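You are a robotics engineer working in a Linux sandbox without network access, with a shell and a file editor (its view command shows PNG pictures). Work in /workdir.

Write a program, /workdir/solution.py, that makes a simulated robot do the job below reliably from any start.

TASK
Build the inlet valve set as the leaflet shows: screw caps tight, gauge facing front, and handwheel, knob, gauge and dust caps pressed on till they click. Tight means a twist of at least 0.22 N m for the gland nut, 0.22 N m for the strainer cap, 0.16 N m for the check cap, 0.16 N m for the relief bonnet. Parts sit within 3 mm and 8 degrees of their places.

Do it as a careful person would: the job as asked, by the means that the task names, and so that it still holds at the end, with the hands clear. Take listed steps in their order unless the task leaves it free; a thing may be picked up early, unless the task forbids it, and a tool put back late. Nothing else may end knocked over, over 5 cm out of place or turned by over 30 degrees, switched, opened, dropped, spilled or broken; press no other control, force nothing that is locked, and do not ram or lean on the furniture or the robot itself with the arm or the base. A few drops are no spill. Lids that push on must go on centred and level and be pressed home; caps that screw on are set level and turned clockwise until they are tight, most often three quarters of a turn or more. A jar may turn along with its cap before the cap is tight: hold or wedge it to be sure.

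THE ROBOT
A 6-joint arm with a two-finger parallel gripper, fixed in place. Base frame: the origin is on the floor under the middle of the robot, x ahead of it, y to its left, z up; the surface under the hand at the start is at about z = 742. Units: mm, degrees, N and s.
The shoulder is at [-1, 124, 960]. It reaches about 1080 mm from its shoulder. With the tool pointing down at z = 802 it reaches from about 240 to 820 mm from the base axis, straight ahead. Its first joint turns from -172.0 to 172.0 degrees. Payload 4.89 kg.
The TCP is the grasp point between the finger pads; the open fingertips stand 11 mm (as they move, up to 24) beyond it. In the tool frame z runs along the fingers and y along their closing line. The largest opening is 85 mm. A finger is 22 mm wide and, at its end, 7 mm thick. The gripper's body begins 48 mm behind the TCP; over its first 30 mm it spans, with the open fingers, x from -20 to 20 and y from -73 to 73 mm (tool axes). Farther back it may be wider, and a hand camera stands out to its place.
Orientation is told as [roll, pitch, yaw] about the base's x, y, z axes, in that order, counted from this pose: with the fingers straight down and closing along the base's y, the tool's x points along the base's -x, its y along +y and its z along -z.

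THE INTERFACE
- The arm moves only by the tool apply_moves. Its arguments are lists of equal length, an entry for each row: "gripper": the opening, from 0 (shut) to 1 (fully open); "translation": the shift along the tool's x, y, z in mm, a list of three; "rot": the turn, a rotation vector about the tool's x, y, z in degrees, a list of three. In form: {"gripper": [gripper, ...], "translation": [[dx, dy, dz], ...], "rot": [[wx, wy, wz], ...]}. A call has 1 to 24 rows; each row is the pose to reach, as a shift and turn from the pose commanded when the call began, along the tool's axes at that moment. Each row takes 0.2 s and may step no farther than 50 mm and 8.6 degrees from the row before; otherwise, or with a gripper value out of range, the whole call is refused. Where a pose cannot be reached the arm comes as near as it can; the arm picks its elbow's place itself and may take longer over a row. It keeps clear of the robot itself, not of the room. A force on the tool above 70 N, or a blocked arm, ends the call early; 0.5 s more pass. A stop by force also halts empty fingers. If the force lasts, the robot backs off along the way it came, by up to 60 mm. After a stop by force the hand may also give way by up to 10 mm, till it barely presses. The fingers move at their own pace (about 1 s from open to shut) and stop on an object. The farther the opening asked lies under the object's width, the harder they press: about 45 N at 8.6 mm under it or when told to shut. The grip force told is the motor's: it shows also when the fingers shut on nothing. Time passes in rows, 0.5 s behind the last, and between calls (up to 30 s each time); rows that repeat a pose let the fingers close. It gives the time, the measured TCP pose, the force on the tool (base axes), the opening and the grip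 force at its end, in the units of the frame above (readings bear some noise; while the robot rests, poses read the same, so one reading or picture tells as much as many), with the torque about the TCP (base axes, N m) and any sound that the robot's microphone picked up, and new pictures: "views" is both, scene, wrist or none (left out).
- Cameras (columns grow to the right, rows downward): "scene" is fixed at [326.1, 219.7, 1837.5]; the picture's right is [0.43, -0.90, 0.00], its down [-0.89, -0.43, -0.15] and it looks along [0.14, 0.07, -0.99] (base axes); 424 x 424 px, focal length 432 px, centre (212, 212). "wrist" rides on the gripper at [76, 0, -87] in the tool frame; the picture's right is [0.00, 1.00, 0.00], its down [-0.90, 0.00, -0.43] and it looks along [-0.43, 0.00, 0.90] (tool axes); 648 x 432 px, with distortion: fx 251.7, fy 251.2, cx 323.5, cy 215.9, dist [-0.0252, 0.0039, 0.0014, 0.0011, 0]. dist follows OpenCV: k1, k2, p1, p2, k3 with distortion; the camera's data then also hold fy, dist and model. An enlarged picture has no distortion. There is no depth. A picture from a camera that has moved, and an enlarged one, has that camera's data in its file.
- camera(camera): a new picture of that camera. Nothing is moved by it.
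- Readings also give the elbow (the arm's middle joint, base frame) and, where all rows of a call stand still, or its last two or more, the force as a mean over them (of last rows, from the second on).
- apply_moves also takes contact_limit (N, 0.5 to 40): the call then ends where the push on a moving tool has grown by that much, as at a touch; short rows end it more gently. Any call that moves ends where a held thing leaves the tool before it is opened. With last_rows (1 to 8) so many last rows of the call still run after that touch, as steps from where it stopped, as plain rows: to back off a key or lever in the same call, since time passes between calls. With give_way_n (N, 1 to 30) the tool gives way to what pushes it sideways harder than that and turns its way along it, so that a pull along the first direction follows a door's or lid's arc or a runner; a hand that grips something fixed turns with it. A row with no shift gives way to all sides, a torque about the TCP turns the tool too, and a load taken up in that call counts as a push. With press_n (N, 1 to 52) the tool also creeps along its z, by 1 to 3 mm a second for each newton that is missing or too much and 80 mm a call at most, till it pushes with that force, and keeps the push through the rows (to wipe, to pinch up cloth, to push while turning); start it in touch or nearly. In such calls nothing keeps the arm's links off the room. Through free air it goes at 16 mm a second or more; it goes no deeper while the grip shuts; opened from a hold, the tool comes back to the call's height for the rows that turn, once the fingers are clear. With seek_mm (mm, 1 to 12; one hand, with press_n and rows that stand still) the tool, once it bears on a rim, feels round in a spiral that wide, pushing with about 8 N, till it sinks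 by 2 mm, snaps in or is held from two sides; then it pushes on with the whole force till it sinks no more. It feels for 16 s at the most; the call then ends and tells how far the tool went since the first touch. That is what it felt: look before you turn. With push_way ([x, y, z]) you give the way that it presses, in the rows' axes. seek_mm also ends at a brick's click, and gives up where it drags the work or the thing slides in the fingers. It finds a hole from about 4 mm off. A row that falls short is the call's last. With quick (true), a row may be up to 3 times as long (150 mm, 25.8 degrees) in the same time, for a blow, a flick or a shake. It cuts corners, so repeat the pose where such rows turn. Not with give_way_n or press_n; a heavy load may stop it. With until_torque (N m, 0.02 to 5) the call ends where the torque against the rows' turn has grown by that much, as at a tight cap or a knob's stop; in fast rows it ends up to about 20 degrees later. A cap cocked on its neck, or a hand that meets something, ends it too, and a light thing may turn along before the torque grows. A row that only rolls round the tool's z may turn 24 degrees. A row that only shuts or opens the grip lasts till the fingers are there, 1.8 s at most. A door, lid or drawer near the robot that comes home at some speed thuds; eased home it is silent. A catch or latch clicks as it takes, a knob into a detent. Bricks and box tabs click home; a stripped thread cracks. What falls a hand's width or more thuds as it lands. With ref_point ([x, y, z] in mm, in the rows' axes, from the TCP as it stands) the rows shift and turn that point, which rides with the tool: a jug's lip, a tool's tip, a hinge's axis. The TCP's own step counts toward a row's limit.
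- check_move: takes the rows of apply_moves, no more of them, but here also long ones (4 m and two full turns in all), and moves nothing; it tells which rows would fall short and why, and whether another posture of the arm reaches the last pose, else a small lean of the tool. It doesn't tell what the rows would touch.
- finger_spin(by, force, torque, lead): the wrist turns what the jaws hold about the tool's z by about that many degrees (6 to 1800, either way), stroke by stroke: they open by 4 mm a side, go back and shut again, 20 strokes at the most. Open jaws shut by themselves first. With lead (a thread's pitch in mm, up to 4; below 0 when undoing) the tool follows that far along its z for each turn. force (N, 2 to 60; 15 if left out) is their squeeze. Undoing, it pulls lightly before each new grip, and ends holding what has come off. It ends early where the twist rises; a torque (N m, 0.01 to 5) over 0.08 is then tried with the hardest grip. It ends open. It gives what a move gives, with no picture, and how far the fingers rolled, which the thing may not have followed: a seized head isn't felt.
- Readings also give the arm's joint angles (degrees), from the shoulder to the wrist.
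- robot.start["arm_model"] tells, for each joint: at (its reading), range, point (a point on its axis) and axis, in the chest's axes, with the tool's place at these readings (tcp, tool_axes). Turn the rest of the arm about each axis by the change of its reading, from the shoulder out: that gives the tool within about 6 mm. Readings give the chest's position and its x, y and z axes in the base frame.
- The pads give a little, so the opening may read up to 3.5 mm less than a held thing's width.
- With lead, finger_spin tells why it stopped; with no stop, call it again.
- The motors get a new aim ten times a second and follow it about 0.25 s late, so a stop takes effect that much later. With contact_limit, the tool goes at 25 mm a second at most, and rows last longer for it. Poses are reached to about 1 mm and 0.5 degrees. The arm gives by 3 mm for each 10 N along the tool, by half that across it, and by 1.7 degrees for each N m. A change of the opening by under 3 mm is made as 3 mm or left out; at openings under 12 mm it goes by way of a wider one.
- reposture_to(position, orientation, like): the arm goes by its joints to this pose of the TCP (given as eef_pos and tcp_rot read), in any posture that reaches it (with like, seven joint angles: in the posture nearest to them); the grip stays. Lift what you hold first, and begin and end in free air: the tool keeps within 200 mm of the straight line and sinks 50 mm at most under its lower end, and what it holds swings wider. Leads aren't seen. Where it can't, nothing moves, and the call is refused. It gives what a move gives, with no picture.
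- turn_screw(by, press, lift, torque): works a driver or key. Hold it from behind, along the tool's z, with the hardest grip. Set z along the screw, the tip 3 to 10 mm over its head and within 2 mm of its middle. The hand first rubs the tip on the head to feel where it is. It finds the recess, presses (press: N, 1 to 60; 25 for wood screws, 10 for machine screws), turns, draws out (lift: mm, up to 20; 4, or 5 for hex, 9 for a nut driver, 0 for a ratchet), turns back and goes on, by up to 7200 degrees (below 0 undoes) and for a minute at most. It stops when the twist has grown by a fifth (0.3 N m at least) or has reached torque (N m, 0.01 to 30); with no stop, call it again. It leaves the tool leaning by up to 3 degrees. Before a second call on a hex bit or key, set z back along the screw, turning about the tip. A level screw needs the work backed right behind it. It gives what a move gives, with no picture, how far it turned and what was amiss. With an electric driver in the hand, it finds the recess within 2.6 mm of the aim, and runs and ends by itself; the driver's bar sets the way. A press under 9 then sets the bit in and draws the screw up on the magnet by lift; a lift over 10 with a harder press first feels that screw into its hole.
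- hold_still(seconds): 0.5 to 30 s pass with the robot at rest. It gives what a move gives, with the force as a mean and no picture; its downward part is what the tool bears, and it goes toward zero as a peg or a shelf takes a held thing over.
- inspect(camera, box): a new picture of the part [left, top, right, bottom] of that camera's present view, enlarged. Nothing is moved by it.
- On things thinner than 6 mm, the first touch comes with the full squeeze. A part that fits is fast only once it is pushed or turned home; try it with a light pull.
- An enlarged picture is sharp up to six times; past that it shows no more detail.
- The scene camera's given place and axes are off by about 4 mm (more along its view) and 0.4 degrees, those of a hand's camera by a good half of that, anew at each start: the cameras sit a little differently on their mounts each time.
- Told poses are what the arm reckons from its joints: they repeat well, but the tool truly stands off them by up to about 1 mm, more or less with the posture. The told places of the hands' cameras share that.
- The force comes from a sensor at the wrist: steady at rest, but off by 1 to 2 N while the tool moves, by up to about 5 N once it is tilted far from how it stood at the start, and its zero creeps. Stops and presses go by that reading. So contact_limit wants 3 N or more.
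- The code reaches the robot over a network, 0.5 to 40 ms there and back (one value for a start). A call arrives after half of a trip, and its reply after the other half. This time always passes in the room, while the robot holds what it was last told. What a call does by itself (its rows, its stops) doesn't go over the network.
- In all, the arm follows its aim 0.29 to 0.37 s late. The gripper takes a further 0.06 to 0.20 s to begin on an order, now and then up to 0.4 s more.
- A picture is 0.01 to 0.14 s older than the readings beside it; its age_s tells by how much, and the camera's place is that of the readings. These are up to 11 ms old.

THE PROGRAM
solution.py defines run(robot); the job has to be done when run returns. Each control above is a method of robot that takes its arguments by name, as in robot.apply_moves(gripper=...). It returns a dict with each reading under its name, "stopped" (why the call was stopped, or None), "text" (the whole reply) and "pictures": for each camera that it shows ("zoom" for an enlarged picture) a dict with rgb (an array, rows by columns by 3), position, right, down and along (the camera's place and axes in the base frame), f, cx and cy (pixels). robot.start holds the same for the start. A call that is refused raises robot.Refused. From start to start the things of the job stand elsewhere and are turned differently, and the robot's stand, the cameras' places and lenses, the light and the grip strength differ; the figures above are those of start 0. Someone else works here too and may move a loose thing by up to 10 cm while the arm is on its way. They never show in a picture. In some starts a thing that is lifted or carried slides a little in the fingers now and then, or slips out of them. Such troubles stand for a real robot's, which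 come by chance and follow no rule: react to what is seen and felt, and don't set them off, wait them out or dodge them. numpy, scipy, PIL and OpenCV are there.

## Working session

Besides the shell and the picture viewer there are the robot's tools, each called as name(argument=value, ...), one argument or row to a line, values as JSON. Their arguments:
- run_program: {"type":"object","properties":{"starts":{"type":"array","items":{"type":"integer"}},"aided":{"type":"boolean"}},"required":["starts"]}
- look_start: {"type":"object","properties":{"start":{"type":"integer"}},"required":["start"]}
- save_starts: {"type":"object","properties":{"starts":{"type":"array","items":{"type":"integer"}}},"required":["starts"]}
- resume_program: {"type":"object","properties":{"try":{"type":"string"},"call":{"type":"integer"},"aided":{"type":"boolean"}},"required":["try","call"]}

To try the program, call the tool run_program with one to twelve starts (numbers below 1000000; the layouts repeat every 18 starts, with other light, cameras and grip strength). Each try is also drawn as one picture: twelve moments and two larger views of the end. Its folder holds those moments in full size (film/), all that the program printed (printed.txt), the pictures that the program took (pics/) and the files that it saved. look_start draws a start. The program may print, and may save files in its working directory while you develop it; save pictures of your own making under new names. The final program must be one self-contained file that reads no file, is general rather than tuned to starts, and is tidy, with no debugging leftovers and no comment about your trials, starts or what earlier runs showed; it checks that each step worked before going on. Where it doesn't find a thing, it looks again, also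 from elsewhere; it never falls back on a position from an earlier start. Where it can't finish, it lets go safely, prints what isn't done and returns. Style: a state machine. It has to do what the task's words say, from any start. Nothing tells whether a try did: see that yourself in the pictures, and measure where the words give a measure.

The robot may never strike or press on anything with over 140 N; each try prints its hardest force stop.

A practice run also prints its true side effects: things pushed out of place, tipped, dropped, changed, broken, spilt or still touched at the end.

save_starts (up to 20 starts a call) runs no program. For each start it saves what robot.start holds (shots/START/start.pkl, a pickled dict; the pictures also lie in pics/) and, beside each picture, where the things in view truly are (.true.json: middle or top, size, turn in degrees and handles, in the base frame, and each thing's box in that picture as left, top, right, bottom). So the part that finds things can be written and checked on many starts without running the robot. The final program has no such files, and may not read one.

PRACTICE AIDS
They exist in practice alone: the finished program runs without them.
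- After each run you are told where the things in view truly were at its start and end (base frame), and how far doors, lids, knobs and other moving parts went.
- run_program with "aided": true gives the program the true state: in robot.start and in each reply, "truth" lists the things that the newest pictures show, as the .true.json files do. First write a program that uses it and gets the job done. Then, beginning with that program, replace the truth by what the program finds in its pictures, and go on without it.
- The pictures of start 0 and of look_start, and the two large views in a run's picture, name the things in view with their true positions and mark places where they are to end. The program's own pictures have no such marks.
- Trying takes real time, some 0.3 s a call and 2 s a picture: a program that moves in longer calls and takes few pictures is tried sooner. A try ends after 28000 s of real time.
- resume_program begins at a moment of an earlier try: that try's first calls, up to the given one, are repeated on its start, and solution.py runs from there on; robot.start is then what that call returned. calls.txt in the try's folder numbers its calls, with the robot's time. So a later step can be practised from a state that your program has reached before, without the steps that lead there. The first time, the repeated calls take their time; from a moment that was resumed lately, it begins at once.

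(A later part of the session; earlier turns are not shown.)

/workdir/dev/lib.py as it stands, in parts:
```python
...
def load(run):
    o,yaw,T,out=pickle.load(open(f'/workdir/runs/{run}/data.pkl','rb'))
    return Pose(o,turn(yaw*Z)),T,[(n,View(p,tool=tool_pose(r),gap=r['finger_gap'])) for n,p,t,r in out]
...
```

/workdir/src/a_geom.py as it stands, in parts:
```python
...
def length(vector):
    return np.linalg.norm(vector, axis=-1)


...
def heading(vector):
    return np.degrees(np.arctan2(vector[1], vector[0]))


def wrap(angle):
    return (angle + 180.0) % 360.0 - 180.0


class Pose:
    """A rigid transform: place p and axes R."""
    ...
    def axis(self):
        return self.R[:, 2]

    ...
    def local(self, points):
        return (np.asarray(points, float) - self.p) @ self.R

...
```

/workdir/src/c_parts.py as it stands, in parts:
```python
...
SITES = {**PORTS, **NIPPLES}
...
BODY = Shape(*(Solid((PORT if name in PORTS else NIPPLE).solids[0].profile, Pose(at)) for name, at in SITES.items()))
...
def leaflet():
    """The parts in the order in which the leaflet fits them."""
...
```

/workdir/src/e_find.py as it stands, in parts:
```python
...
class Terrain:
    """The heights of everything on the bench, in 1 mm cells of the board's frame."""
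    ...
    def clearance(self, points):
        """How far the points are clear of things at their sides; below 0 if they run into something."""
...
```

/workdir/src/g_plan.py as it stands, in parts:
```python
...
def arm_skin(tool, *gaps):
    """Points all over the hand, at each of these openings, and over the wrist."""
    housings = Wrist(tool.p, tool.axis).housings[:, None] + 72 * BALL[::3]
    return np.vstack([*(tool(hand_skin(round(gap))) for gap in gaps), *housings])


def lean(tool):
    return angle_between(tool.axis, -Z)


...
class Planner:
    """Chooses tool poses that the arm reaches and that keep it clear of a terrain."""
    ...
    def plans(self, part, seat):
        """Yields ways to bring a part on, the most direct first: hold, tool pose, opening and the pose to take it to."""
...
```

```bash
cd /workdir && cat src/f_arm.py src/g_plan.py
```

```text
# --------------------------------------------------------------------------------- the robot


class Setback(Exception):
    """Something didn't go as planned; the job recovers and tries again."""


class Wrist:
    """How the arm's wrist stands for a place of the TCP and a direction of the fingers."""

    SHOULDER = np.array([60.0, 0, 960])

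    def __init__(self, place, direction):
        self.direction = direction
        centre = place - 242 * direction
        self.radius = length((centre - self.SHOULDER)[:2])
        side = turn((heading(centre - self.SHOULDER) - np.degrees(np.arcsin(min(134 / self.radius, 1)))) * Z) @ Y
        self.inward = unit(np.cross(side, direction))
        self.housings = centre + np.array([0 * Z, 100 * self.inward, 100 * self.inward - 134 * side])
        self.stretch = length(self.housings[2] - self.SHOULDER)

    def spin(self, axes):
        """The last joint's angle for these axes of the tool."""
        return np.degrees(np.arctan2(-axes[:, 1] @ self.inward, axes[:, 0] @ self.inward))

    def axes(self, spin):
        return np.column_stack([self.inward, np.cross(self.direction, self.inward), self.direction]) @ turn(spin * Z)


def spin_of(tool):
    return Wrist(tool.p, tool.axis).spin(tool.R)


def reachable(tool):
    wrist = Wrist(tool.p, tool.axis)
    return wrist.radius > 265 and wrist.stretch < 790 and abs(wrist.spin(tool.R)) < 168


def between(start, goal, shares):
    """Tool poses on the straight way between two, turning the way that the last joint allows."""
    first, last = spin_of(start), spin_of(goal)
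    lean = rotvec(swing(start.axis, goal.axis))
    places = [start.p + share * (goal.p - start.p) for share in shares]
    return [Pose(place, Wrist(place, turn(share * lean) @ start.axis).axes(first + share * (last - first)))
            for place, share in zip(places, shares)]


def paced(poses, stride):
    """Rows along a chain of tool poses that start and end gently, and rise or sink at half the pace."""
    efforts = [max(length((goal.p - start.p) * [1, 1, 2]) / stride, 1e-6,
                   (abs(spin_of(goal) - spin_of(start)) + abs(heading(goal.p) - heading(start.p))
                    + angle_between(start.axis, goal.axis)) / 7.5) for start, goal in zip(poses, poses[1:])]
    marks = np.concatenate([[0], np.cumsum(efforts)])
    speeds = np.convolve(np.ones(int(marks[-1]) + 1), np.ones(3))
    places = np.interp(np.cumsum(speeds)[:-1] / speeds.sum() * marks[-1], marks, np.arange(len(poses)))
    return [between(poses[int(place)], poses[int(place) + 1], [place % 1])[0] for place in places] + [poses[-1]] * 2


class Arm:
    """Moves the tool to poses in the base frame and keeps the newest readings."""

    WIDEST = 85.0

    def __init__(self, robot):
        self.robot = robot
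        self.clicked = False
        self.read(robot.start)
        self.aim = self.pose
        self.opening = min(self.gap, self.WIDEST)

    def read(self, reply):
        self.pose = tool_pose(reply)
        self.gap = reply["finger_gap"]
        self.force = np.array(reply["ft_force"])
        self.clicked |= any(sound in str(reply.get("heard")) for sound in ("snap", "click"))
        return reply

    def rest(self, seconds):
        self.read(self.robot.hold_still(seconds=seconds))

    def follow(self, poses, **options):
        """Runs rows of poses; tells why they were stopped, if they were."""
        for first in range(0, len(poses), 24):
            batch = poses[first:first + 24]
            steps = [self.aim.inverse() @ pose for pose in batch]
            stopped = self.read(self.robot.apply_moves(
                gripper=[float(self.opening / self.WIDEST)] * len(steps), translation=[step.p.tolist() for step in steps],
                rot=[rotvec(step.R).tolist() for step in steps], **options))["stopped"]
            self.aim = self.pose if stopped or "press_n" in options else batch[-1]
            if stopped and "left the tool" in stopped:
                raise Setback("the part slipped out of the fingers")
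            if stopped:
                return stopped
            if length(self.pose.p - self.aim.p) > 8 + 0.7 * length(self.force):
                self.aim = self.pose
                raise Setback("a pose is out of reach")
        return None

    def move(self, *goals, stride=40):
        """Goes through the goals in free air and comes to rest."""
        stopped = self.follow(paced([self.aim, *goals], stride))
        if stopped:
            raise Setback(f"a move was {stopped}")
        # Rows are relative, so the aim as reckoned here has to be kept from drifting off the true one.
        self.aim = between(self.aim, self.pose, [0.5])[0]

    def settle(self, goal):
        """Goes to a goal near by, and takes out what the joints' friction leaves it short sideways."""
        self.move(goal, stride=25)
        for _ in range(2):
            error = (goal.p - self.pose.p) * [1, 1, 0]
            if length(error) > 0.35:
                self.follow([self.aim.shifted(error)] * 2)

    def feel(self, rise, limit=4.0, stride=2.5):
        """Goes straight up or down until the force has changed by the limit; tells whether it has."""
        start = self.aim
        heights = np.linspace(0, rise, int(abs(rise) / stride) + 2)[1:]
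        for leg in np.array_split(heights, len(heights) // 22 + 1):
            stopped = self.follow([start.shifted(height * Z) for height in [*leg, leg[-1], leg[-1]]], contact_limit=limit)
            if stopped:
                if "row's line" in stopped:
                    self.aim = start.shifted((self.pose.p - start.p) * Z)
                return True
        return False

    def grip(self, opening):
        self.opening = float(np.clip(opening, 0, self.WIDEST))
        self.follow([self.aim] * 3)

    def seek(self, force):
        """Feels round for the way in while pushing down."""
        self.follow([self.aim] * 6, press_n=force, seek_mm=4, push_way=(-Z @ self.aim.R).tolist())

    def screw(self, angle, torque):
        """Turns what is between the jaws stroke by stroke; tells whether the twist has reached the torque."""
        reply = self.read(self.robot.finger_spin(by=angle, force=25, torque=torque, lead=float(np.sign(angle)) * 1.7))
        self.aim, self.opening = self.pose, min(self.gap, self.WIDEST)
        return "rose to the torque" in str(reply["stopped"])


class Eye:
    """The wrist camera."""

    def __init__(self, arm):
        self.arm = arm
        self.mount = np.zeros(6)
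        self.wide = View(arm.robot.start["pictures"]["wrist"])
        self.on_tool = arm.pose.inverse() @ self.wide.told

    def view(self, picture):
        return View(picture, self.mount, self.arm.pose, self.arm.gap)

    def glance(self):
        return self.view(self.arm.robot.camera(camera="wrist")["pictures"]["wrist"])

    def enlarged(self, box):
        return self.arm.robot.inspect(camera="wrist", box=[int(side) for side in box])["pictures"]["zoom"]

    def panorama(self):
        """All that shows ahead of the fingers, pieced together from enlarged pictures."""
        tiles = [self.enlarged((left, top, left + 232, top + 155)) for top in (0, 140) for left in (0, 208, 416)]
        whole = dict(tiles[0], cx=tiles[0]["cx"] - 12, cy=tiles[0]["cy"] - 22)
        total = np.zeros((780, 1750, 4), np.float32)
        for tile in tiles:
            weight = np.outer(*(np.bartlett(count) ** 3 for count in tile["rgb"].shape[:2]))[..., None]
            scale = whole["f"] / tile["f"]
            shift = [whole[centre] - 0.5 - scale * (tile[centre] - 0.5) for centre in ("cx", "cy")]
            total += cv2.warpAffine(np.float32(np.dstack([tile["rgb"] * weight, weight])),
                                    np.column_stack([scale * np.eye(2), shift]), total.shape[1::-1])
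        return self.view(dict(whole, rgb=total[..., :3] / np.maximum(total[..., 3:], 1e-20)))

    def zoom(self, points):
        """An enlarged view that holds the points."""
        pixels = self.wide.project(points, self.arm.pose @ self.on_tool.nudged(self.mount))
        low, high = np.clip([pixels.min(0), pixels.max(0)], 0, self.wide.size)
        half = np.maximum((high - low) / 2, 34)
        centre = np.clip((low + high) / 2, half, self.wide.size - half)
        return self.view(self.enlarged(np.round([*(centre - half), *(centre + half)])))

    def close_up(self, shape, pose, margin):
        return self.zoom((pose(shape.skin[::3])[:, None] + margin * np.vstack([np.eye(3), -np.eye(3)])).reshape(-1, 3))




# ---------------------------------------------------------------------------- planning grasps

GREATEST_LEAN = 61
BALL = unit(np.array([point for point in itertools.product(range(-3, 4), repeat=3) if max(map(abs, point)) == 3]))


def box_skin(low, high, spacing):
    sides = [np.linspace(a, b, int(np.ceil((b - a) / spacing)) + 1) for a, b in zip(low, high)]
    points = np.array(list(itertools.product(*sides)))
    return points[((points == low) | (points == high)).any(1)]


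@functools.cache
def hand_skin(gap):
    """Points all over the gripper and its camera, in the tool's axes."""
    return np.vstack([*(box_skin(*box, 3.5 if k < 4 else 8) for k, box in enumerate(finger_boxes(gap))),
                      box_skin((-20, -40, -78), (20, 40, -48), 8),
                      *(43 * RING + z * Z for z in range(-190, -70, 19)),
                      [76, 0, -87] + 33 * BALL])


def arm_skin(tool, *gaps):
    """Points all over the hand, at each of these openings, and over the wrist."""
    housings = Wrist(tool.p, tool.axis).housings[:, None] + 72 * BALL[::3]
    return np.vstack([*(tool(hand_skin(round(gap))) for gap in gaps), *housings])


def lean(tool):
    return angle_between(tool.axis, -Z)


@dataclass
class Hold:
    """A way to hold a part."""

    tool: Pose  # in the part's frame
    width: float
    merit: float = 0.0
    from_above: bool = False

    def lets_stand(self):
        return lean(self.tool) < GREATEST_LEAN and self.tool(hand_skin(round(self.width)))[:, 2].min() > 0.5


def hold_from_above(part):
    width = max(width for _, high, width, closing in part.shape.waists() if high > part.tip and closing[1])
    return Hold(Pose((part.tip + fingertip(width)) * Z, DOWN), width, from_above=True)


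@functools.cache
def slanting_holds(shape):
    """Holds from all directions that get enough of the part between the pads."""
    holds = []
    for low, high, width, closing in shape.waists():
        line = np.arange(low + 0.5, high)[:, None] * Z
        tip, fingers = fingertip(width), hand_skin(round(width + 2))
        heights = np.linspace(low + 2, high - 2, int((high - low) / 4) + 1)
        for slant, height, (aside, depth) in itertools.product(range(-180, 180, 5), heights,
                                                               ((0, 12), (0, 4), (-6, 3), (6, 3), (-8, 5), (8, 5))):
            axes = turn(slant * closing) @ swing(Y, closing) @ DOWN
            tool = Pose(height * Z - axes @ [aside, 0, tip - depth], axes)
            between_pads = line[within(tool.local(line), (-10.5, -1, tip - 36), (10.5, 1, tip - 0.5))]
            if len(between_pads) >= min(7, len(line)) and not any(s.encloses(tool(fingers)).any() for s in shape.solids):
                lever = abs(between_pads[:, 2].mean() - 0.45 * shape.height)
                holds.append(Hold(tool, width, 1.5 * min(len(between_pads), 16) - 0.3 * lever))
    return holds


class Planner:
    """Chooses tool poses that the arm reaches and that keep it clear of a terrain."""

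    WORTH_OF_CLEARANCE = {0: 0, 2: 25, 4: 36, 7: 42, 12: 45}

    def __init__(self, terrain):
        self.terrain = terrain
        self.board = terrain.board

    def ranked(self, options):
        """Yields, the best first, the results of feasible options (merit, tool pose, openings, result)."""
        waiting = []
        for merit, tool, gaps, result in best_first(options):
            while waiting and waiting[0][0] >= merit + self.WORTH_OF_CLEARANCE[12]:
                yield waiting.pop(0)[1]
            clearance = self.terrain.clearance(arm_skin(tool, *gaps)) if reachable(tool) else -1
            if clearance >= 0:
                waiting = best_first([*waiting, (merit + self.WORTH_OF_CLEARANCE[clearance], result)])
        yield from (result for _, result in waiting)

    def comfort(self, tool):
        """Favours the camera on the robot's side and an arm that is neither folded nor stretched."""
        strain = max(abs(Wrist(tool.p, tool.axis).stretch - 560) - 150, 0)
        return -4 * tool.R[:, 0] @ self.board.R[:, 1] - 0.1 * strain - 0.2 * max(abs(spin_of(tool)) - 130, 0)

    def frames(self, part):
        """The part's pose, turned about its axis in all ways that look the same."""
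        if not part.shape.round:
            return [part.pose]
        axis = part.pose.axis
        level = self.board.R[:, 1] if abs(axis[2]) > 0.9999 else unit(np.cross(axis, Z))
        across = unit(np.cross(level, axis))
        axes = np.column_stack([across, np.cross(axis, across), axis])
        frames = [Pose(part.pose.p, axes @ turn(angle * Z)) for angle in range(0, 180, 15)]
        return [frame for frame in frames if abs(frame.R[2, 1]) < 0.4]

    def grasps(self, part, holds, second_lean):
        """Yields hold, tool pose and opening for taking the part; second_lean tells how a hold leans later on."""
        options, frames = [], self.frames(part)
        for hold in holds:
            for frame in frames:
                first_lean = np.degrees(np.arccos(np.clip(-frame.R[2] @ hold.tool.axis, -1, 1)))
                for half_turn in (0, 180) if first_lean < GREATEST_LEAN else ():
                    turned = replace(hold, tool=hold.tool @ Pose(R=turn(half_turn * Z)))
                    tool = frame @ turned.tool
                    merit = hold.merit - max(first_lean, second_lean(hold)) - 30 * abs(tool.R[2, 1]) + self.comfort(tool)
                    options += [(merit + 2 * spare, tool, (hold.width, hold.width + spare), (turned, tool, hold.width + spare))
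                                for spare in (14, 7)]
        return self.ranked(options)

    def placing(self, hold, poses):
        """The best of some (merit, pose) for letting go of a held part."""
        options = []
        for merit, pose in poses:
            tool = pose @ hold.tool
            if lean(tool) < GREATEST_LEAN:
                options.append((merit + self.comfort(tool), tool, (hold.width, hold.width + 12), pose))
        return next(self.ranked(options), None)

    def free_spots(self, shape, near):
        """Level spots on the board with room round them, and how much each is worth."""
        spots = self.board(grid((-300, -30, 0), (300, 60, 0), 15).reshape(-1, 3))
        room = sum(self.terrain.height(spots, int(shape.radius) + extra) < spots[:, 2] + 0.5 for extra in (8, 18, 30))
        worth = 15 * room - 0.04 * length(spots - near)
        chosen = []
        for merit, spot in best_first(zip(worth[room > 0], spots[room > 0])):
            if all(length(spot - other) > 40 for _, other in chosen):
                chosen.append((merit, spot))
        return chosen[:12]

    def standing_place(self, part, hold):
        return self.placing(hold, [(merit, Pose(spot, self.board.R @ turn(yaw * Z)))
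                                   for merit, spot in self.free_spots(part.shape, part.pose.p) for yaw in range(0, 360, 15)])

    def lying_place(self, part, hold):
        """A pose on its side from which a leaning hand can take the part by its top."""
        shape, poses = part.shape, []
        tilt = max(shape.sides()) * np.sign(np.cross(Z, -hold.tool.axis) @ hold.tool.R[:, 1] + 1e-9)
        for (merit, spot), yaw in itertools.product(self.free_spots(shape, part.pose.p), range(0, 360, 20)):
            pose = shape.resting(turn(yaw * Z) @ turn(tilt * hold.tool.R[:, 1]), spot)
            axes = turn((heading(pose.axis) + 180) * Z) @ turn(-52 * Y) @ turn(180 * Z) @ DOWN
            later = Pose(spot + 26 * Z + 25 * pose.axis * [1, 1, 0], axes)
            if (self.terrain.lift(pose(shape.skin), 7) < 0.5 and reachable(later)
                    and self.terrain.clearance(arm_skin(later, hold.width + 14)) >= 4):
                poses.append((merit + self.comfort(later), pose))
        return self.placing(hold, poses)

    def seated(self, part, hold, seat):
        """The part's pose in its seat, turned as suits the hand best."""
        yaws = range(0, 360, 15) if part.shape.round else [0]
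        raised = self.placing(hold, [(0, seat.shifted(12 * Z) @ Pose(R=turn(yaw * Z))) for yaw in yaws])
        return raised and raised.shifted(-12 * Z)

    def plans(self, part, seat):
        """Yields ways to bring a part on, the most direct first: hold, tool pose, opening and the pose to take it to."""
        def slanting(upright):
            return [hold for hold in slanting_holds(part.shape) if (lean(hold.tool) < GREATEST_LEAN) == upright]

        def complete(grasps, destination):
            for hold, tool, opening in itertools.islice(grasps, 12):
                pose = destination(hold)
                if pose:
                    yield hold, tool, opening, pose

        def into_seat(hold):
            return self.seated(part, hold, seat)

        if part.pose.axis[2] > 0.7:
            yield from complete(self.grasps(part, [hold_from_above(part)], lambda hold: 0), into_seat)
        righting = (grasp for grasp in self.grasps(part, slanting(True), lambda hold: lean(hold.tool)) if grasp[0].lets_stand())
        yield from complete(righting, functools.partial(self.standing_place, part) if part.stands else into_seat)
        yield from complete(self.grasps(part, slanting(False), lambda hold: abs(lean(hold.tool) - max(part.shape.sides()))),
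                            functools.partial(self.lying_place, part))
```

```bash
cd /workdir && cat dev/lib.py dev/proxy.py dev/exp3.py; cat py show
```

```text
import glob,pickle,sys,time,json
sys.path.insert(0,'/workdir')
from dev.mosaic import mosaic
PIXEL_SHIFT=0.5
exec(compile(''.join(open(f).read() for f in sorted(glob.glob('/workdir/src/*.py'))),'all.py','exec'))
np.set_printoptions(precision=2,suppress=True,linewidth=200)
def draw(view,items,im=None,up=1):
    if im is None: im=cv2.resize(view.rgb,None,fx=up,fy=up,interpolation=cv2.INTER_CUBIC)
    for shape,pose in items:
        pts,_=shape.edges(pose.local(view.pose.p),max(.3,5/up/view.scale(pose.p))); pts=pose(pts); pts=pts[view.sees(pts)]
        for u,v in (view.project(pts)+.5)*up-.5: cv2.circle(im,(int(u*16),int(v*16)),10,(255,0,255),-1,cv2.LINE_AA,4)
    return im
def load(run):
    o,yaw,T,out=pickle.load(open(f'/workdir/runs/{run}/data.pkl','rb'))
    return Pose(o,turn(yaw*Z)),T,[(n,View(p,tool=tool_pose(r),gap=r['finger_gap'])) for n,p,t,r in out]
def energy(items,rs,zs,cover=None):
    E=np.zeros((len(zs),len(rs))); N=E+1e-6
    a=np.linspace(0,2*np.pi,72,endpoint=False); ring=np.column_stack([np.cos(a),np.sin(a),0*a]); tg=np.column_stack([-np.sin(a),np.cos(a),0*a])
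    for v,pose in items:
        t=v.tones(0.9)
        for i,z in enumerate(zs):
            P=rs[:,None,None]*ring+z*Z
            uv=v.project(pose(P)); al=unit(v.project(pose(P+.1*tg))-uv); n=al[...,::-1]*[1,-1]
            g=length((sample(t,uv+.7*n)-sample(t,uv-.7*n))*[1,1.6,1.3]); h=length((sample(t,uv+.7*al)-sample(t,uv-.7*al))*[1,1.6,1.3])
            g=np.maximum(g-2*h,0); ok=v.sees(pose(P))
            E[i]+=(ok*g/(g+.12)).sum(1); N[i]+=ok.sum(1)
    return E/N
def show_energy(E,rs,zs,prof=None,S=30):
    from scipy import ndimage as nd
    pk=(E==nd.maximum_filter(E,(15,5)))&(E>0.35*E.max())
    print(' '.join('(%.2f,%.1f):%.2f'%(rs[j],zs[i],E[i,j]) for i,j in zip(*np.nonzero(pk))))
    im=cv2.resize(E[::-1]/E.max(),(int((rs[-1]-rs[0])*S),int((zs[-1]-zs[0])*S)))
    im=cv2.applyColorMap(np.uint8(255*im),cv2.COLORMAP_INFERNO)
    if prof is not None: cv2.polylines(im,[np.int32([[(r-rs[0])*S,(zs[-1]-z)*S] for r,z in prof])],False,(0,255,0))
    return im
def truth(i):
    T=json.load(open(f'/workdir/shots/{i%18}/pics/000_scene.true.json'))['things']
    s=[np.array(t['centre']) for t in T if t['name']=='fibre seal']
    o=(s[0]+s[1])/2; o[2]-=11.5
    return Pose(o,turn(heading(s[1]-s[0])*Z)),T
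class Run:
    def __init__(s,name):
        s.d=f'/workdir/runs/{name}'; s.log,s.notes=pickle.load(open(s.d+'/log.pkl','rb')); s.by={l[0]:l for l in s.log}
    def view(s,n,mount=np.zeros(6)):
        kind=s.by[n][1]; fs=sorted(glob.glob(f'{s.d}/pics/*_%s.json'%('zoom' if kind=='inspect' else 'wrist')),key=lambda x:int(x.split('/')[-1].split('_')[0]))[kind!='inspect':]
        f=fs[[l[0] for l in s.log if l[1]==kind and l[2]['camera']=='wrist'].index(n)]; p=json.load(open(f)); p['rgb']=cv2.imread(f[:-4]+'png')[...,::-1].copy()
        r=s.by[n][3]; return View(p,np.array(mount),tool_pose(r),r['finger_gap'])
STARTS=(18,20,22,26,29,30,31,32,33,34)
KIND={'seat bush':'bush','strainer basket':'basket','check poppet':'poppet','relief piston':'piston','tap spindle':'spindle','check spring':'cspring','relief spring':'rspring','spring collar':'collar','gland nut':'nut','strainer cap':'scap','check cap':'ccap','relief bonnet':'bonnet','tap handwheel':'wheel','test knob':'knob','pressure gauge':'gauge','dust cap':'dust','fibre seal':'seal'}
def thaw(d):
    v=View.__new__(View); v.__dict__.update(d); v.rgb=cv2.imdecode(d['rgb'],1); v.blurred={}; v.heed=np.float32(1)
    for k in('told','pose','tool'): setattr(v,k,Pose(*d[k]))
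    return v
def data(i,kind):
    notes=pickle.load(open(f'/workdir/runs/011_start{i}/log.pkl','rb'))[1]
    return [(d and thaw(d),e) for k,d,e in notes if k==kind]

def setup(i):
    S=data(i,'survey'); B=Pose(*S[0][1]); V=[v for v,e in S]; body=B@BODY_ON_BOARD
    pts=B(grid((-370,-60,0),(370,80,0),10).reshape(-1,3))
    cast=np.median(np.vstack([sample(v.tones(.8),v.project(pts)[None])[0][v.sees(pts)] for v in V]),0)[1:]-USUAL_WOOD
    for v in V:
        v.rgb=v.rgb[22:,12:1765]; v.centre=v.centre-[12,22]; v.size=np.array(v.rgb.shape[1::-1]); v.blurred={}
    return B,V,Terrain(B,[(BODY,body)]),cast
TRUE={'filter seal':'fibre seal','gauge seal':'fibre seal','handwheel':'tap handwheel','blue dust cap':'dust cap','red dust cap':'dust cap'}


import pickle as _pickle, time as _time
class _Proxy:
    def __init__(s,robot):
        s._r=robot; s.start=robot.start; s.Refused=robot.Refused; s.n=0; s.log=[]; s.truth={}; s.verbose=False; s.frame=Pose()
        s._note(robot.start); s.last=robot.start
    def _note(s,o):
        names={t['name'] for t in o.get('truth') or []}
        for n in names: s.truth[n]=[t for t in o['truth'] if t['name']==n]
    def __getattr__(s,name):
        def call(**kw):
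            s.n+=1
            o=getattr(s._r,name)(**kw); s._note(o)
            if 'eef_pos' in o: s.last=o
            opts={k:v for k,v in kw.items() if k not in('gripper','translation','rot')}
            s.log.append((s.n,name,opts,{k:v for k,v in {**s.last,**o}.items() if k!='pictures'}))
            if s.verbose and 'eef_pos' in o:
                std=('time','eef_pos','tcp_rot','ft_force','ft_torque','finger_gap','grasp_force','joint angles','elbow','chest position','chest axes','text','pictures','truth',"joints allow a turn about the tool's z of")
                print('   #',s.n,name[:5],opts or '',np.round(s.frame.local(o['eef_pos']),1).tolist(),o['tcp_rot'][2],'F',o['ft_force'],'Tz',o['ft_torque'][2],'gap',o['finger_gap'],o['grasp_force'],{k:(v[:150] if isinstance(v,str) else v) for k,v in o.items() if k not in std and v is not None and k!='mean force' and not k.startswith('stopped in')} or '')
            return o
        return call
    def dump(s,extra=None): _pickle.dump((s.log,extra),open('log.pkl','wb'))
def run(robot):
    r=_Proxy(robot); notes=[]
    try: go(r,notes)
    finally: r.dump(notes)
def go(r,notes):
    T=r.start['truth']; s=[np.array(t['centre']) for t in T if t['name']=='fibre seal']
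    BT=Pose((s[0]+s[1])/2-11.5*Z,turn(heading(s[1]-s[0])*Z))
    arm=Arm(r); eye=Eye(arm)
    def keep(kind,v,extra=None):
        d=dict(v.__dict__); d['rgb']=cv2.imencode('.png',v.rgb)[1]; d['blurred']={}
        for k in('told','pose','tool'): d[k]=(d[k].p,d[k].R)
        notes.append((kind,d,extra)); return v
    B,sc=find_board([View(r.start['pictures']['scene']),eye.view(r.start['pictures']['wrist'])])
    att=lambda yaw,tilt=0: B.R@turn((90+yaw)*Z)@turn(-tilt*Y)@DOWN
    body=B@Pose([0,155,0]); views=[]; arm.opening=24
    for px,dy,h in((0,0,150),(-100,0,75),(0,-85,75),(0,0,65),(0,85,75),(100,0,75)):
        R=att(dy); c=body([px,0,66]); arm.move(Pose(c-R[:,2]*h+R[:,0]*(-20),R)); w=160 if h==150 else 62 if px else 45
        views.append(keep('cal',eye.zoom(body(corners([px-w,-70 if px else -45,66],[px+w,30,66]))),(body.p,body.R)))
    body=BT@Pose([0,155,0])
    ch,sh=align(BODY,views,lambda c:body.nudged(c[:6]),[5,5,5,0,0,1,3,3,3,.3,.3,.3],(3,2,1.5,.8,.4,.2),camera=lambda c,v:v.told.nudged(c[6:]))
    body=body.nudged(ch[:6]); eye.mount=ch[6:]
    arm.move(Pose(body([0,0,66+24+10]),att(0)))
    arm.slide(-20*Z,1,contact_limit=4); arm.rest()
    dz=arm.pose.p[2]-fingertip(arm.gap)-body([0,0,66])[2]
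    arm.move(arm.aim.shifted(80*Z))
    body=body.shifted(dz*Z); eye.mount[:3]+=eye.on_tool.R.T@(-dz*Z); B=body@Pose([0,-155,0])
    print('cal',np.round(ch,2).tolist(),round(sh,2),round(dz,2),np.round(BT.local(B.p),1))
    arm.opening=0
    for x,y,yaw in((280,0,0),(0,-20,0),(-280,0,0),(-130,150,85),(130,150,-85)):
        g=Pose(B([x,y,330]),att(yaw)); print(reachable(g),round(Wrist(g.p,g.axis).stretch),end=' ')
        try: arm.move(g)
        except Setback as e: print(e)
        keep('survey',eye.panorama(),(B.p,B.R))
    things=[t for n,ts in r.truth.items() for t in ts if n not in('valve body','valve kit board','fibre seal','dust cap') and max(t['size'])<100]+[t for t in T if t['name']=='fibre seal']
    caps={B.local(t['centre'])[0]>0:t for l in r.log for t in l[3].get('truth') or [] if t['name']=='dust cap'}; things+=list(caps.values())
    print(list(r.truth))
    notes.append(('things',None,things))
    for t in sorted(things,key=lambda t:-B.local(t['centre'])[0]):
        c=np.array(t['centre']); q=B.local(c)
        for dx in(55,-55):
            g=Pose(B([max(q[0],-370)+dx,q[1]+10,150]),att(0))
            try: arm.move(g)
            except Setback as e: print(e,t['name'],reachable(g))
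            keep('close',eye.zoom(c+36*np.vstack([np.eye(3),-np.eye(3)])),(t,r.log[-1][3].get('truth')))
#!/bin/bash
export PYTHONPATH=$PYTHONPATH:/workdir OMP_NUM_THREADS=1 OPENBLAS_NUM_THREADS=1
cd /workdir; exec python3 "$@"
#!/bin/bash
d=/workdir/runs/${1:-$(ls /workdir/runs|tail -1)}
sed "s/the force on the tool changed by as much as was asked.*/TOUCH/; s/[][,'{}]//g; s/  */ /g" $d/printed.txt | grep . | cut -c1-${2:-300}
```

View /workdir/start0/pics/000_scene.png

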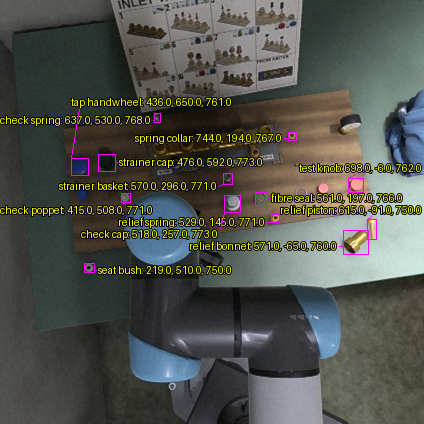

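View /workdir/start0/pics/000_wrist.png

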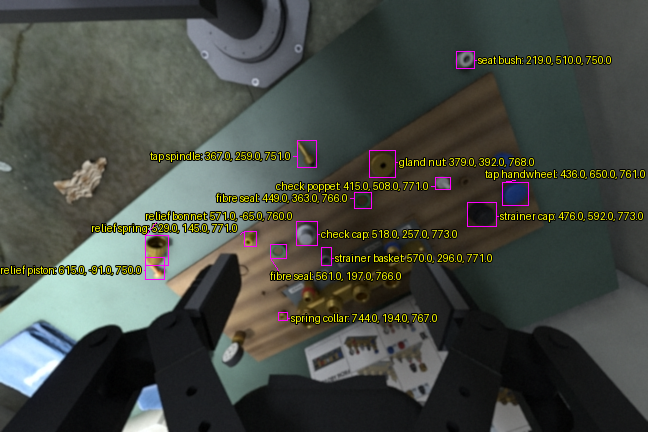

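```bash
cd /workdir && ls runs pics; cat dev/exp2.py; python3 -c "
import json
T=json.load(open('shots/0/pics/000_scene.true.json'))
print(T.keys())
for t in T['things']: print(t)
"
```

```text
pics:

runs:
002_start2
003_start0
004_start0
005_start1
006_start0
006_start13
006_start15
007_start1
008_start1
009_start1
010_start1
011_start18
011_start20
011_start22
011_start26
011_start29
011_start30
011_start31
011_start32
011_start33
011_start34
NAMES=dict(bush='seat bush',basket='strainer basket',poppet='check poppet',piston='relief piston',spindle='tap spindle',cspring='check spring',rspring='relief spring',collar='spring collar',nut='gland nut',scap='strainer cap',ccap='check cap',bonnet='relief bonnet',wheel='tap handwheel',knob='test knob')
def run(robot):
    r=_Proxy(robot); notes=[]
    try: go(r,notes)
    except Exception as e:
        import traceback; print(traceback.format_exc())
    finally: r.dump(notes); print(' '*2600)
def go(r,notes):
    if 'wrist' not in (r.start.get('pictures') or {}): r.start['pictures']=r.camera(camera='wrist')['pictures']
    arm=Arm(r); eye=Eye(arm)
    eye.mount=np.array([-2.57, 1.37, 1.30, 0.0844, -0.027, 0.2056]); body=Pose([688.87, 294.47, 745.3],turn(-53.268*Z)); B=body@Pose([0,-155,0]); r.frame=body
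    att=lambda yaw,tilt=0: B.R@turn((90+yaw)*Z)@turn(-tilt*Y)@DOWN
    def travel(goal):
        z=max(B.p[2]+200,goal.p[2]); up=lambda p:Pose([*p.p[:2],z],p.R)
        arm.move(up(arm.aim),up(goal),goal)
    def note(kind,n,v,pose): notes.append((kind,n,r.n,eye.mount.copy(),pose.p,pose.R))
    def trim(goal):
        for k in range(3):
            e=goal.p-arm.pose.p; print('  err',np.round(e,2),np.round(rotvec(goal.R@arm.pose.R.T),2))
            if length(e[:2])<.15: break
            arm.move(arm.aim.shifted(e))
    def pick(n,c,tip,width,yaw=0,squeeze=9):
        S=SHAPES[n]; print('==',n); r.verbose=False
        pose=Pose(np.array(c)-S.middle,B.R); R=att(yaw); arm.opening=width+16
        travel(Pose(pose.p+(S.height+24+45)*Z,R))
        v=eye.close_up(S,pose,8); p2,sh=fit(S,[v],pose,[5,5,.5,0,0,0]); print('seen',np.round(p2.p-pose.p,2),round(sh,2)); pose=p2; note('table',n,v,pose)
        arm.move(Pose(pose.p+(tip+fingertip(width))*Z,R),stride=15); arm.grip(width-squeeze); print('gap',arm.gap,arm.reply['grasp_force'])
        held=arm.pose.inverse()@pose
        arm.move(arm.aim.shifted(40*Z),stride=15); return held
    def over(n,held,site,top,yaw=0):
        S=SHAPES[n]; target=body@Pose(SITES[site])
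        travel(Pose(target.p+(top+18+held.p[2])*Z,att(yaw)))
        v=eye.close_up(S,arm.pose@held,5); p2,sh=fit(S,[v],arm.pose@held,[1,.5,.5,.1,.3,0],axes=arm.pose.R); note('hand',n,v,p2)
        h2=arm.pose.inverse()@p2; print('held',np.round(held.p,2),np.round(h2.p,2),np.round(np.degrees(h2.axis[:2]),1),round(sh,2)); held=h2
        v=eye.zoom(target(corners([-22,-22,40],[22,22,66]))); t2,sh=fit(PORT if site in PORTS else NIPPLE,[v],target,[2,2,0,0,0,0],(.8,.4,.2),covers=[(S,p2)]); print('port',np.round(t2.p-target.p,2),round(sh,2)); note('port',site,v,t2)
        if n in('wheel','knob'): t2=target
        d=t2.p-p2.p; g=arm.pose.shifted([d[0],d[1],-15]); arm.move(g); r.verbose=True
        return held,t2
    arm.opening=45; t=body(SITES['filter'])
    travel(Pose(t+(81+23.5)*Z,att(0))); r.verbose=True; arm.grip(25)
    for k in range(5):
        if arm.slide(-3*Z,1,contact_limit=12) and arm.force[2]>25: break
    arm.rest(); arm.grip(45); r.verbose=False
    def get(n,c,tip,width,yaw,site,top,yaw2,name):
        for k in range(3):
            try:
                held=pick(n,c,tip,width,yaw); return over(n,held,site,top,yaw2)
            except Setback as e:
                print('SETBACK',e); arm.grip(85); r.apply_moves(**arm.rows([arm.aim]*4),views='both'); c=r.truth[name][0]['centre']; print(r.truth[name])
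    for n,c,site,tip,width,top in[('nut',[319,465,759],'stop',12,39,108),('scap',[520,512,764],'filter',8,39,82),('ccap',[539,219,764],'check',6,39,86)]:
        held,t=get(n,c,tip,width,60 if n!='nut' else 0,site,top,0 if n!='scap' else 90,NAMES[n])
        depth=lambda:print('depth',np.round(t.local((arm.pose@held).p),2))
        arm.slide((48-top-3)*Z,1.5,contact_limit=6); depth()
        if n=='ccap': arm.slide(-10*Z,1,contact_limit=10); depth()
        arm.follow([arm.aim@Pose(R=turn(10*k*Z)) for k in range(1,10)],press_n=8,until_torque=.3); depth()
        for k in range(2):
            o=arm.read(r.finger_spin(by=1440,force=25,torque=.3,lead=1.5)); arm.aim=arm.pose; print(o['time'],o['text'].split('chest axes')[1].split('\n')[1:],o['text'].split('time:')[0]); depth()
            if o['stopped']: break
        arm.grip(width+12)
        r.verbose=False; arm.move(arm.aim.shifted(70*Z)); travel(Pose(t.p+160*Z,att(0))); v=eye.zoom(t(corners([-22,-22,50],[22,22,100]))); note('after',n,v,t)
        print('true',[(np.round(t.local(x['centre'])-SHAPES[n].middle,1),x['tilt']) for x in r.truth[NAMES[n]]])
    for n,c,site,tip,width,top,yaw,name in[('wheel',[478,568,752],'stop',1.5,41,108,90,'tap handwheel'),('gauge',[891,15,787.5],'gauge',48,22,71,90,'pressure gauge'),('dust',B([-333,67,9]),'inlet',5,26,56,0,'dust cap')]:
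        held,t=get(n,c,tip,width,yaw,site,top,yaw,name)
        depth=lambda:print('depth',np.round(t.local((arm.pose@held).p),2))
        arm.slide(-25*Z,1.5,contact_limit=5); depth()
        for k in range(9):
            arm.slide(-2*Z,1)
            if arm.force[2]>38: break
        depth(); arm.move(arm.pose); arm.grip(width+12)
        r.verbose=False; arm.move(arm.aim.shifted(70*Z)); travel(Pose(t.p+190*Z,att(0))); v=eye.zoom(t(corners([-22,-22,50],[22,22,130]))); note('after',n,v,t)
        print('true',[(np.round(t.local(x['centre'])-SHAPES[n].middle,1),x['tilt']) for x in r.truth.get(name,[])])
dict_keys(['time_s', 'things'])
{'name': 'seat bush', 'centre': [219.0, 510.0, 750.0], 'size': [20.0, 20.0, 16.0], 'yaw': 3.0, 'tilt': 180, 'foot_top_z': [742.0, 758.0], 'box': [84, 263, 94, 272]}
{'name': 'tap spindle', 'centre': [367.0, 259.0, 751.0], 'size': [20.0, 20.0, 52.0], 'yaw': 106.0, 'tilt': 102, 'foot_top_z': [731.0, 770.0]}
{'name': 'strainer basket', 'centre': [570.0, 296.0, 771.0], 'size': [21.0, 21.0, 34.0], 'yaw': -130.0, 'tilt': 0, 'foot_top_z': [754.0, 788.0], 'box': [223, 173, 232, 184]}
{'name': 'fibre seal', 'centre': [449.0, 363.0, 766.0], 'size': [30.0, 30.0, 5.0], 'yaw': -56.0, 'tilt': 0, 'foot_top_z': [763.0, 768.0]}
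{'name': 'fibre seal', 'centre': [561.0, 197.0, 766.0], 'size': [30.0, 30.0, 5.0], 'yaw': -56.0, 'tilt': 0, 'foot_top_z': [763.0, 768.0], 'box': [255, 192, 267, 205]}
{'name': 'check poppet', 'centre': [415.0, 508.0, 771.0], 'size': [21.0, 21.0, 34.0], 'yaw': -102.0, 'tilt': 0, 'foot_top_z': [754.0, 788.0], 'box': [121, 193, 130, 202]}
{'name': 'check spring', 'centre': [637.0, 530.0, 768.0], 'size': [13.0, 13.0, 28.0], 'yaw': -78.0, 'tilt': 0, 'foot_top_z': [754.0, 782.0], 'box': [154, 113, 160, 122]}
{'name': 'relief piston', 'centre': [615.0, -91.0, 750.0], 'size': [21.0, 21.0, 52.0], 'yaw': 83.0, 'tilt': 99, 'foot_top_z': [734.0, 766.0], 'box': [367, 219, 376, 239]}
{'name': 'relief spring', 'centre': [529.0, 145.0, 771.0], 'size': [15.0, 15.0, 33.0], 'yaw': -175.0, 'tilt': 0, 'foot_top_z': [754.0, 787.0], 'box': [271, 214, 279, 222]}
{'name': 'spring collar', 'centre': [744.0, 194.0, 767.0], 'size': [19.0, 19.0, 8.0], 'yaw': -56.0, 'tilt': 0, 'foot_top_z': [763.0, 771.0], 'box': [288, 132, 296, 140]}
{'name': 'gland nut', 'centre': [379.0, 392.0, 768.0], 'size': [39.0, 39.0, 28.0], 'yaw': -17.0, 'tilt': 0, 'foot_top_z': [754.0, 783.0]}
{'name': 'tap handwheel', 'centre': [436.0, 650.0, 761.0], 'size': [41.0, 41.0, 14.0], 'yaw': -56.0, 'tilt': 0, 'foot_top_z': [754.0, 768.0], 'box': [71, 158, 88, 175]}
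{'name': 'strainer cap', 'centre': [476.0, 592.0, 773.0], 'size': [39.0, 39.0, 37.0], 'yaw': -56.0, 'tilt': 0, 'foot_top_z': [754.0, 791.0], 'box': [98, 154, 115, 171]}
{'name': 'check cap', 'centre': [518.0, 257.0, 773.0], 'size': [39.0, 39.0, 38.0], 'yaw': -55.0, 'tilt': 0, 'foot_top_z': [754.0, 793.0], 'box': [224, 195, 240, 212]}
{'name': 'relief bonnet', 'centre': [571.0, -65.0, 760.0], 'size': [39.0, 39.0, 63.0], 'yaw': 126.0, 'tilt': 98, 'foot_top_z': [735.0, 785.0], 'box': [343, 230, 368, 254]}
{'name': 'test knob', 'centre': [698.0, -6.0, 762.0], 'size': [33.0, 33.0, 16.0], 'yaw': -56.0, 'tilt': 0, 'foot_top_z': [754.0, 770.0], 'box': [348, 178, 363, 192]}
```

```bash
cd /workdir && cat > dev/t_plan.py <<'EOF'
from dev.lib import *
P=pickle.load(open('dev/poses.pkl','rb'))
for i in [int(a) for a in sys.argv[1:]] or STARTS:
    poses,B=P[i]; B=Pose(*B); body=B@BODY_ON_BOARD
    parts=leaflet()
    for p,q in zip(parts,poses): p.pose=Pose(*q)
    print('start',i,i%18)
    for p in parts:
        seat=body@Pose(SITES[p.site]+p.seat*Z)
        for k in range(4):
            t0=time.time()
            T=Terrain(B,[(BODY,body)]+[(o.shape,o.pose) for o in parts if o is not p])
            plan=next(Planner(T).plans(p,seat),None)
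            if plan is None: print('  NO PLAN',p.name,B.local(p.pose.p),p.pose.axis@B.R); p.pose=seat; break
            hold,tool,op,dest=plan; end=dest@hold.tool
            final=length(dest.p-seat.p)<1
            c1,c2=T.clearance(arm_skin(tool,hold.width,op)),T.clearance(arm_skin(end,hold.width,hold.width+12))
            if not hold.from_above or c1<7 or (c2<4 and i==STARTS[0]):
                print('  %-15s at %s ax %s lean %.0f/%.0f yaw %.0f/%.0f merit %.0f w %.0f/%.0f hold %s cl %d/%d dest %s %.1fs'%(p.name,np.round(B.local(p.pose.p)),p.pose.axis@B.R,lean(tool),lean(end),wrap(heading(-tool.R[:,0]@B.R)-90),wrap(heading(-end.R[:,0]@B.R)-90),hold.merit,hold.width,op,np.round(hold.tool.p),c1,c2,np.round(B.local(dest.p)),time.time()-t0))
            p.pose=dest
            if final: break
EOF
./py dev/t_plan.py 18 20 26 31
```

```text
start 18 0
  seat bush       at [-349. -109.  -12.] ax [0. 0. 1.] lean 0/0 yaw 0/0 merit 0 w 21/35 hold [ 0.  0. 34.] cl 12/-1 dest [-132.  155.   48.] 0.1s
  NO PLAN relief piston [370.39 -90.42  -0.66] [-0.07 -0.99 -0.16]
  NO PLAN tap spindle [ -59.61 -101.38    1.79] [-0.01 -0.98 -0.22]
  check spring    at [-164.  290.   36.] ax [ 0.31 -0.95  0.  ] lean 42/50 yaw -149/-30 merit 17 w 13/27 hold [10.  0. 36.] cl 2/12 dest [-210.   60.    0.] 2.7s
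  check spring    at [-210.   60.    0.] ax [0. 0. 1.] lean 0/0 yaw 0/0 merit 0 w 13/27 hold [ 0.  0. 37.] cl 12/0 dest [ -0. 155.  58.] 0.1s
  gland nut       at [-163.  -42.    1.] ax [0. 0. 1.] lean 0/0 yaw 0/0 merit 0 w 40/54 hold [ 0.  0. 33.] cl 12/2 dest [-132.  155.   51.] 0.1s
  relief bonnet   at [ 296. -155.   10.] ax [ 0.85  0.52 -0.13] lean 48/50 yaw -59/15 merit 23 w 30/44 hold [12.  0. 42.] cl 12/12 dest [300.  60.   0.] 3.0s
  blue dust cap   at [-344.   74.    1.] ax [0. 0. 1.] lean 0/0 yaw 0/15 merit 0 w 26/40 hold [ 0.  0. 29.] cl 12/2 dest [-99. 109.  43.] 0.1s
  red dust cap    at [259.   2.   1.] ax [0. 0. 1.] lean 0/0 yaw 0/0 merit 0 w 26/40 hold [ 0.  0. 29.] cl 12/2 dest [ 99. 109.  43.] 0.1s
start 20 2
  relief bonnet   at [176.  34.  22.] ax [-0.48 -0.87 -0.13] lean 48/50 yaw -29/45 merit 22 w 30/44 hold [15.  0. 45.] cl 12/12 dest [285.  60.   0.] 1.6s
start 26 8
  NO PLAN tap spindle [-408.2    96.36    1.97] [-0.97 -0.09 -0.22]
  relief bonnet   at [ 35. -99.   8.] ax [0.71 0.68 0.16] lean 41/40 yaw -46/-120 merit 21 w 30/44 hold [12.  0. 47.] cl 12/12 dest [-15. -30.   0.] 2.0s
start 31 13
  relief piston   at [136. -89.  -1.] ax [-0.01 -0.99 -0.16] lean 44/55 yaw -1/0 merit 15 w 8/22 hold [20.  0. 34.] cl 12/12 dest [150. -30.   0.] 1.4s
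  NO PLAN tap spindle [-409.52  -64.73    1.73] [-0.97  0.15 -0.22]
  relief spring   at [254. -73.  -5.] ax [ 0.02 -1.    0.  ] lean 45/45 yaw 1/0 merit 14 w 16/30 hold [19.  0. 29.] cl 12/12 dest [150. -30.   0.] 1.8s
  relief bonnet   at [251. 128.  21.] ax [ 0.08 -0.99 -0.13] lean 48/50 yaw -175/15 merit 23 w 30/44 hold [12.  0. 42.] cl 12/12 dest [285.  60.   0.] 1.6s
```

```bash
cd /workdir && ls runs/002_start2/pics runs/003_start0/pics | head -60; ls /tmp/*.png | head -30
```

```text
runs/002_start2/pics:
000_scene.json
000_scene.png
000_wrist.json
000_wrist.png

runs/003_start0/pics:
000_scene.json
000_scene.png
000_wrist.json
000_wrist.png
001_scene.json
001_scene.png
001_wrist.json
001_wrist.png
002_zoom.json
002_zoom.png
003_zoom.json
003_zoom.png
004_zoom.json
004_zoom.png
005_zoom.json
005_zoom.png
/tmp/a.png
/tmp/b.png
/tmp/c0.png
/tmp/c40.png
/tmp/m.png
/tmp/scenes0.png
/tmp/scenes1.png
```

```bash
cd /workdir && sed -i 's/tilt = max(shape.sides()) \* np.sign(np.cross(Z, -hold.tool.axis) @/tilt = max(shape.sides()) * np.sign(np.cross(Z, hold.tool.axis) @/' src/g_plan.py && ./py dev/t_plan.py 18 26 31 29 30 32 33 | grep -v "lean 0/0 yaw 0/0"
```

```text
start 18 0
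  relief piston   at [370. -90.  -1.] ax [-0.07 -0.99 -0.16] lean 1/1 yaw -4/26 merit 7 w 21/35 hold [20.  0.  1.] cl 7/12 dest [289.  68.  12.] 5.0s
  relief piston   at [289.  68.  12.] ax [ 0.43 -0.89 -0.16] lean 44/55 yaw 26/45 merit 15 w 8/22 hold [20.  0. 34.] cl 12/12 dest [285.  60.   0.] 1.1s
  tap spindle     at [ -60. -101.    2.] ax [-0.01 -0.98 -0.22] lean 2/2 yaw -1/-74 merit 21 w 10/24 hold [21.  0. 29.] cl 12/12 dest [-21.  22.  14.] 2.2s
  tap spindle     at [-21.  22.  14.] ax [-0.94 -0.27 -0.22] lean 53/50 yaw 106/-15 merit 12 w 10/24 hold [20.  0. 43.] cl 12/12 dest [-132.  155.   56.] 0.3s
  check spring    at [-164.  290.   36.] ax [ 0.31 -0.95  0.  ] lean 42/50 yaw -149/-30 merit 17 w 13/27 hold [10.  0. 36.] cl 2/12 dest [-210.   60.    0.] 2.1s
  relief bonnet   at [ 296. -155.   10.] ax [ 0.85  0.52 -0.13] lean 48/50 yaw -59/15 merit 23 w 30/44 hold [12.  0. 42.] cl 12/12 dest [300.  60.   0.] 2.4s
  blue dust cap   at [-344.   74.    1.] ax [0. 0. 1.] lean 0/0 yaw 0/15 merit 0 w 26/40 hold [ 0.  0. 29.] cl 12/2 dest [-99. 109.  43.] 0.1s
start 26 8
  tap spindle     at [-408.   96.    2.] ax [-0.97 -0.09 -0.22] lean 2/2 yaw 95/3 merit 21 w 10/24 hold [21.  0. 29.] cl 12/12 dest [-284.  -10.   14.] 2.0s
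  tap spindle     at [-284.  -10.   14.] ax [-0.05  0.98 -0.22] lean 53/50 yaw 3/-45 merit 12 w 10/24 hold [20.  0. 43.] cl 7/12 dest [-132.  155.   56.] 0.3s
  relief bonnet   at [ 35. -99.   8.] ax [0.71 0.68 0.16] lean 41/40 yaw -46/-120 merit 21 w 30/44 hold [12.  0. 47.] cl 12/12 dest [-15. -30.   0.] 1.6s
start 31 13
  relief piston   at [136. -89.  -1.] ax [-0.01 -0.99 -0.16] lean 44/55 yaw -1/0 merit 15 w 8/22 hold [20.  0. 34.] cl 12/12 dest [150. -30.   0.] 1.1s
  tap spindle     at [-410.  -65.    2.] ax [-0.97  0.15 -0.22] lean 2/2 yaw 81/9 merit 21 w 10/24 hold [21.  0. 29.] cl 12/12 dest [-296.    5.   14.] 2.0s
  tap spindle     at [-296.    5.   14.] ax [-0.16  0.96 -0.22] lean 53/50 yaw 9/-45 merit 12 w 10/24 hold [20.  0. 43.] cl 12/12 dest [-132.  155.   56.] 0.2s
  relief spring   at [254. -73.  -5.] ax [ 0.02 -1.    0.  ] lean 45/45 yaw 1/0 merit 14 w 16/30 hold [19.  0. 29.] cl 12/12 dest [150. -30.   0.] 1.6s
  relief bonnet   at [251. 128.  21.] ax [ 0.08 -0.99 -0.13] lean 48/50 yaw -175/15 merit 23 w 30/44 hold [12.  0. 42.] cl 12/12 dest [285.  60.   0.] 1.5s
start 29 11
  relief piston   at [419. -34.  -1.] ax [ 0.99  0.04 -0.16] lean 6/6 yaw -87/66 merit 5 w 21/35 hold [19.  0. -7.] cl 7/12 dest [173. -41.  12.] 3.2s
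  relief piston   at [173. -41.  12.] ax [-0.9   0.4  -0.16] lean 49/50 yaw 66/45 merit 14 w 8/22 hold [20.  0. 36.] cl 12/12 dest [150. -30.   0.] 1.3s
  relief bonnet   at [242. 151.  20.] ax [ 0.92 -0.39 -0.11] lean 2/3 yaw 67/6 merit 24 w 30/44 hold [21.  0. 29.] cl 12/12 dest [282.  91.  22.] 4.6s
  relief bonnet   at [282.  91.  22.] ax [ 0.1  -0.99 -0.13] lean 48/50 yaw 6/45 merit 22 w 30/44 hold [15.  0. 45.] cl 12/12 dest [285.  60.   0.] 1.8s
start 30 12
  check poppet    at [-374.  -96.    1.] ax [-0.02 -0.96 -0.28] lean 1/1 yaw -1/-37 merit 22 w 8/22 hold [21.  0. 18.] cl 12/12 dest [-290.   13.   13.] 3.1s
  check poppet    at [-290.   13.   13.] ax [-0.58 -0.76 -0.28] lean 1/1 yaw -37/-57 merit 22 w 8/22 hold [21.  0. 18.] cl 12/12 dest [-271.   24.   13.] 2.4s
  check poppet    at [-271.   24.   13.] ax [-0.81 -0.52 -0.28] lean 1/1 yaw -57/-57 merit 22 w 8/22 hold [21.  0. 18.] cl 12/12 dest [-271.   24.   13.] 2.3s
  check poppet    at [-271.   24.   13.] ax [-0.81 -0.52 -0.28] lean 1/1 yaw -57/-57 merit 22 w 8/22 hold [21.  0. 18.] cl 12/12 dest [-271.   24.   13.] 2.2s
  relief piston   at [328. -91.  -1.] ax [-0.05 -0.99 -0.16] lean 44/55 yaw -3/15 merit 15 w 8/22 hold [20.  0. 34.] cl 12/12 dest [255. -30.   0.] 1.4s
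  relief bonnet   at [ 191. -114.   10.] ax [-0.99 -0.1  -0.13] lean 48/50 yaw 96/60 merit 23 w 30/44 hold [12.  0. 42.] cl 12/12 dest [45. 30.  0.] 1.8s
start 32 14
  relief piston   at [148. -94.  -0.] ax [ 0.02 -0.99 -0.16] lean 44/55 yaw 1/30 merit 15 w 8/22 hold [20.  0. 34.] cl 12/12 dest [150. -30.   0.] 1.3s
  relief bonnet   at [ 311. -117.    8.] ax [-0.35  0.93  0.14] lean 42/40 yaw 21/0 merit 21 w 30/44 hold [12.  0. 47.] cl 12/12 dest [300.  60.   0.] 1.9s
start 33 15
  check poppet    at [-400.   95.   -1.] ax [-1.    0.04  0.  ] lean 10/6 yaw 87/-26 merit 22 w 8/22 hold [20.  0. 19.] cl 12/12 dest [-307.   15.   13.] 2.4s
  check poppet    at [-307.   15.   13.] ax [ 0.42  0.87 -0.28] lean 1/1 yaw -26/-26 merit 22 w 8/22 hold [21.  0. 18.] cl 12/12 dest [-307.    0.   13.] 2.1s
  check poppet    at [-307.    0.   13.] ax [ 0.42  0.87 -0.28] lean 1/1 yaw -26/-6 merit 22 w 8/22 hold [21.  0. 18.] cl 12/12 dest [-302.  -16.   13.] 2.1s
  check poppet    at [-302.  -16.   13.] ax [ 0.1   0.96 -0.28] lean 1/1 yaw -6/-6 merit 22 w 8/22 hold [21.  0. 18.] cl 12/12 dest [-302.  -16.   13.] 2.1s
  relief bonnet   at [190. -17.  21.] ax [-0.82 -0.56 -0.11] lean 47/50 yaw -56/0 merit 23 w 30/44 hold [12.  0. 42.] cl 12/12 dest [ 45. -30.   0.] 1.7s
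```

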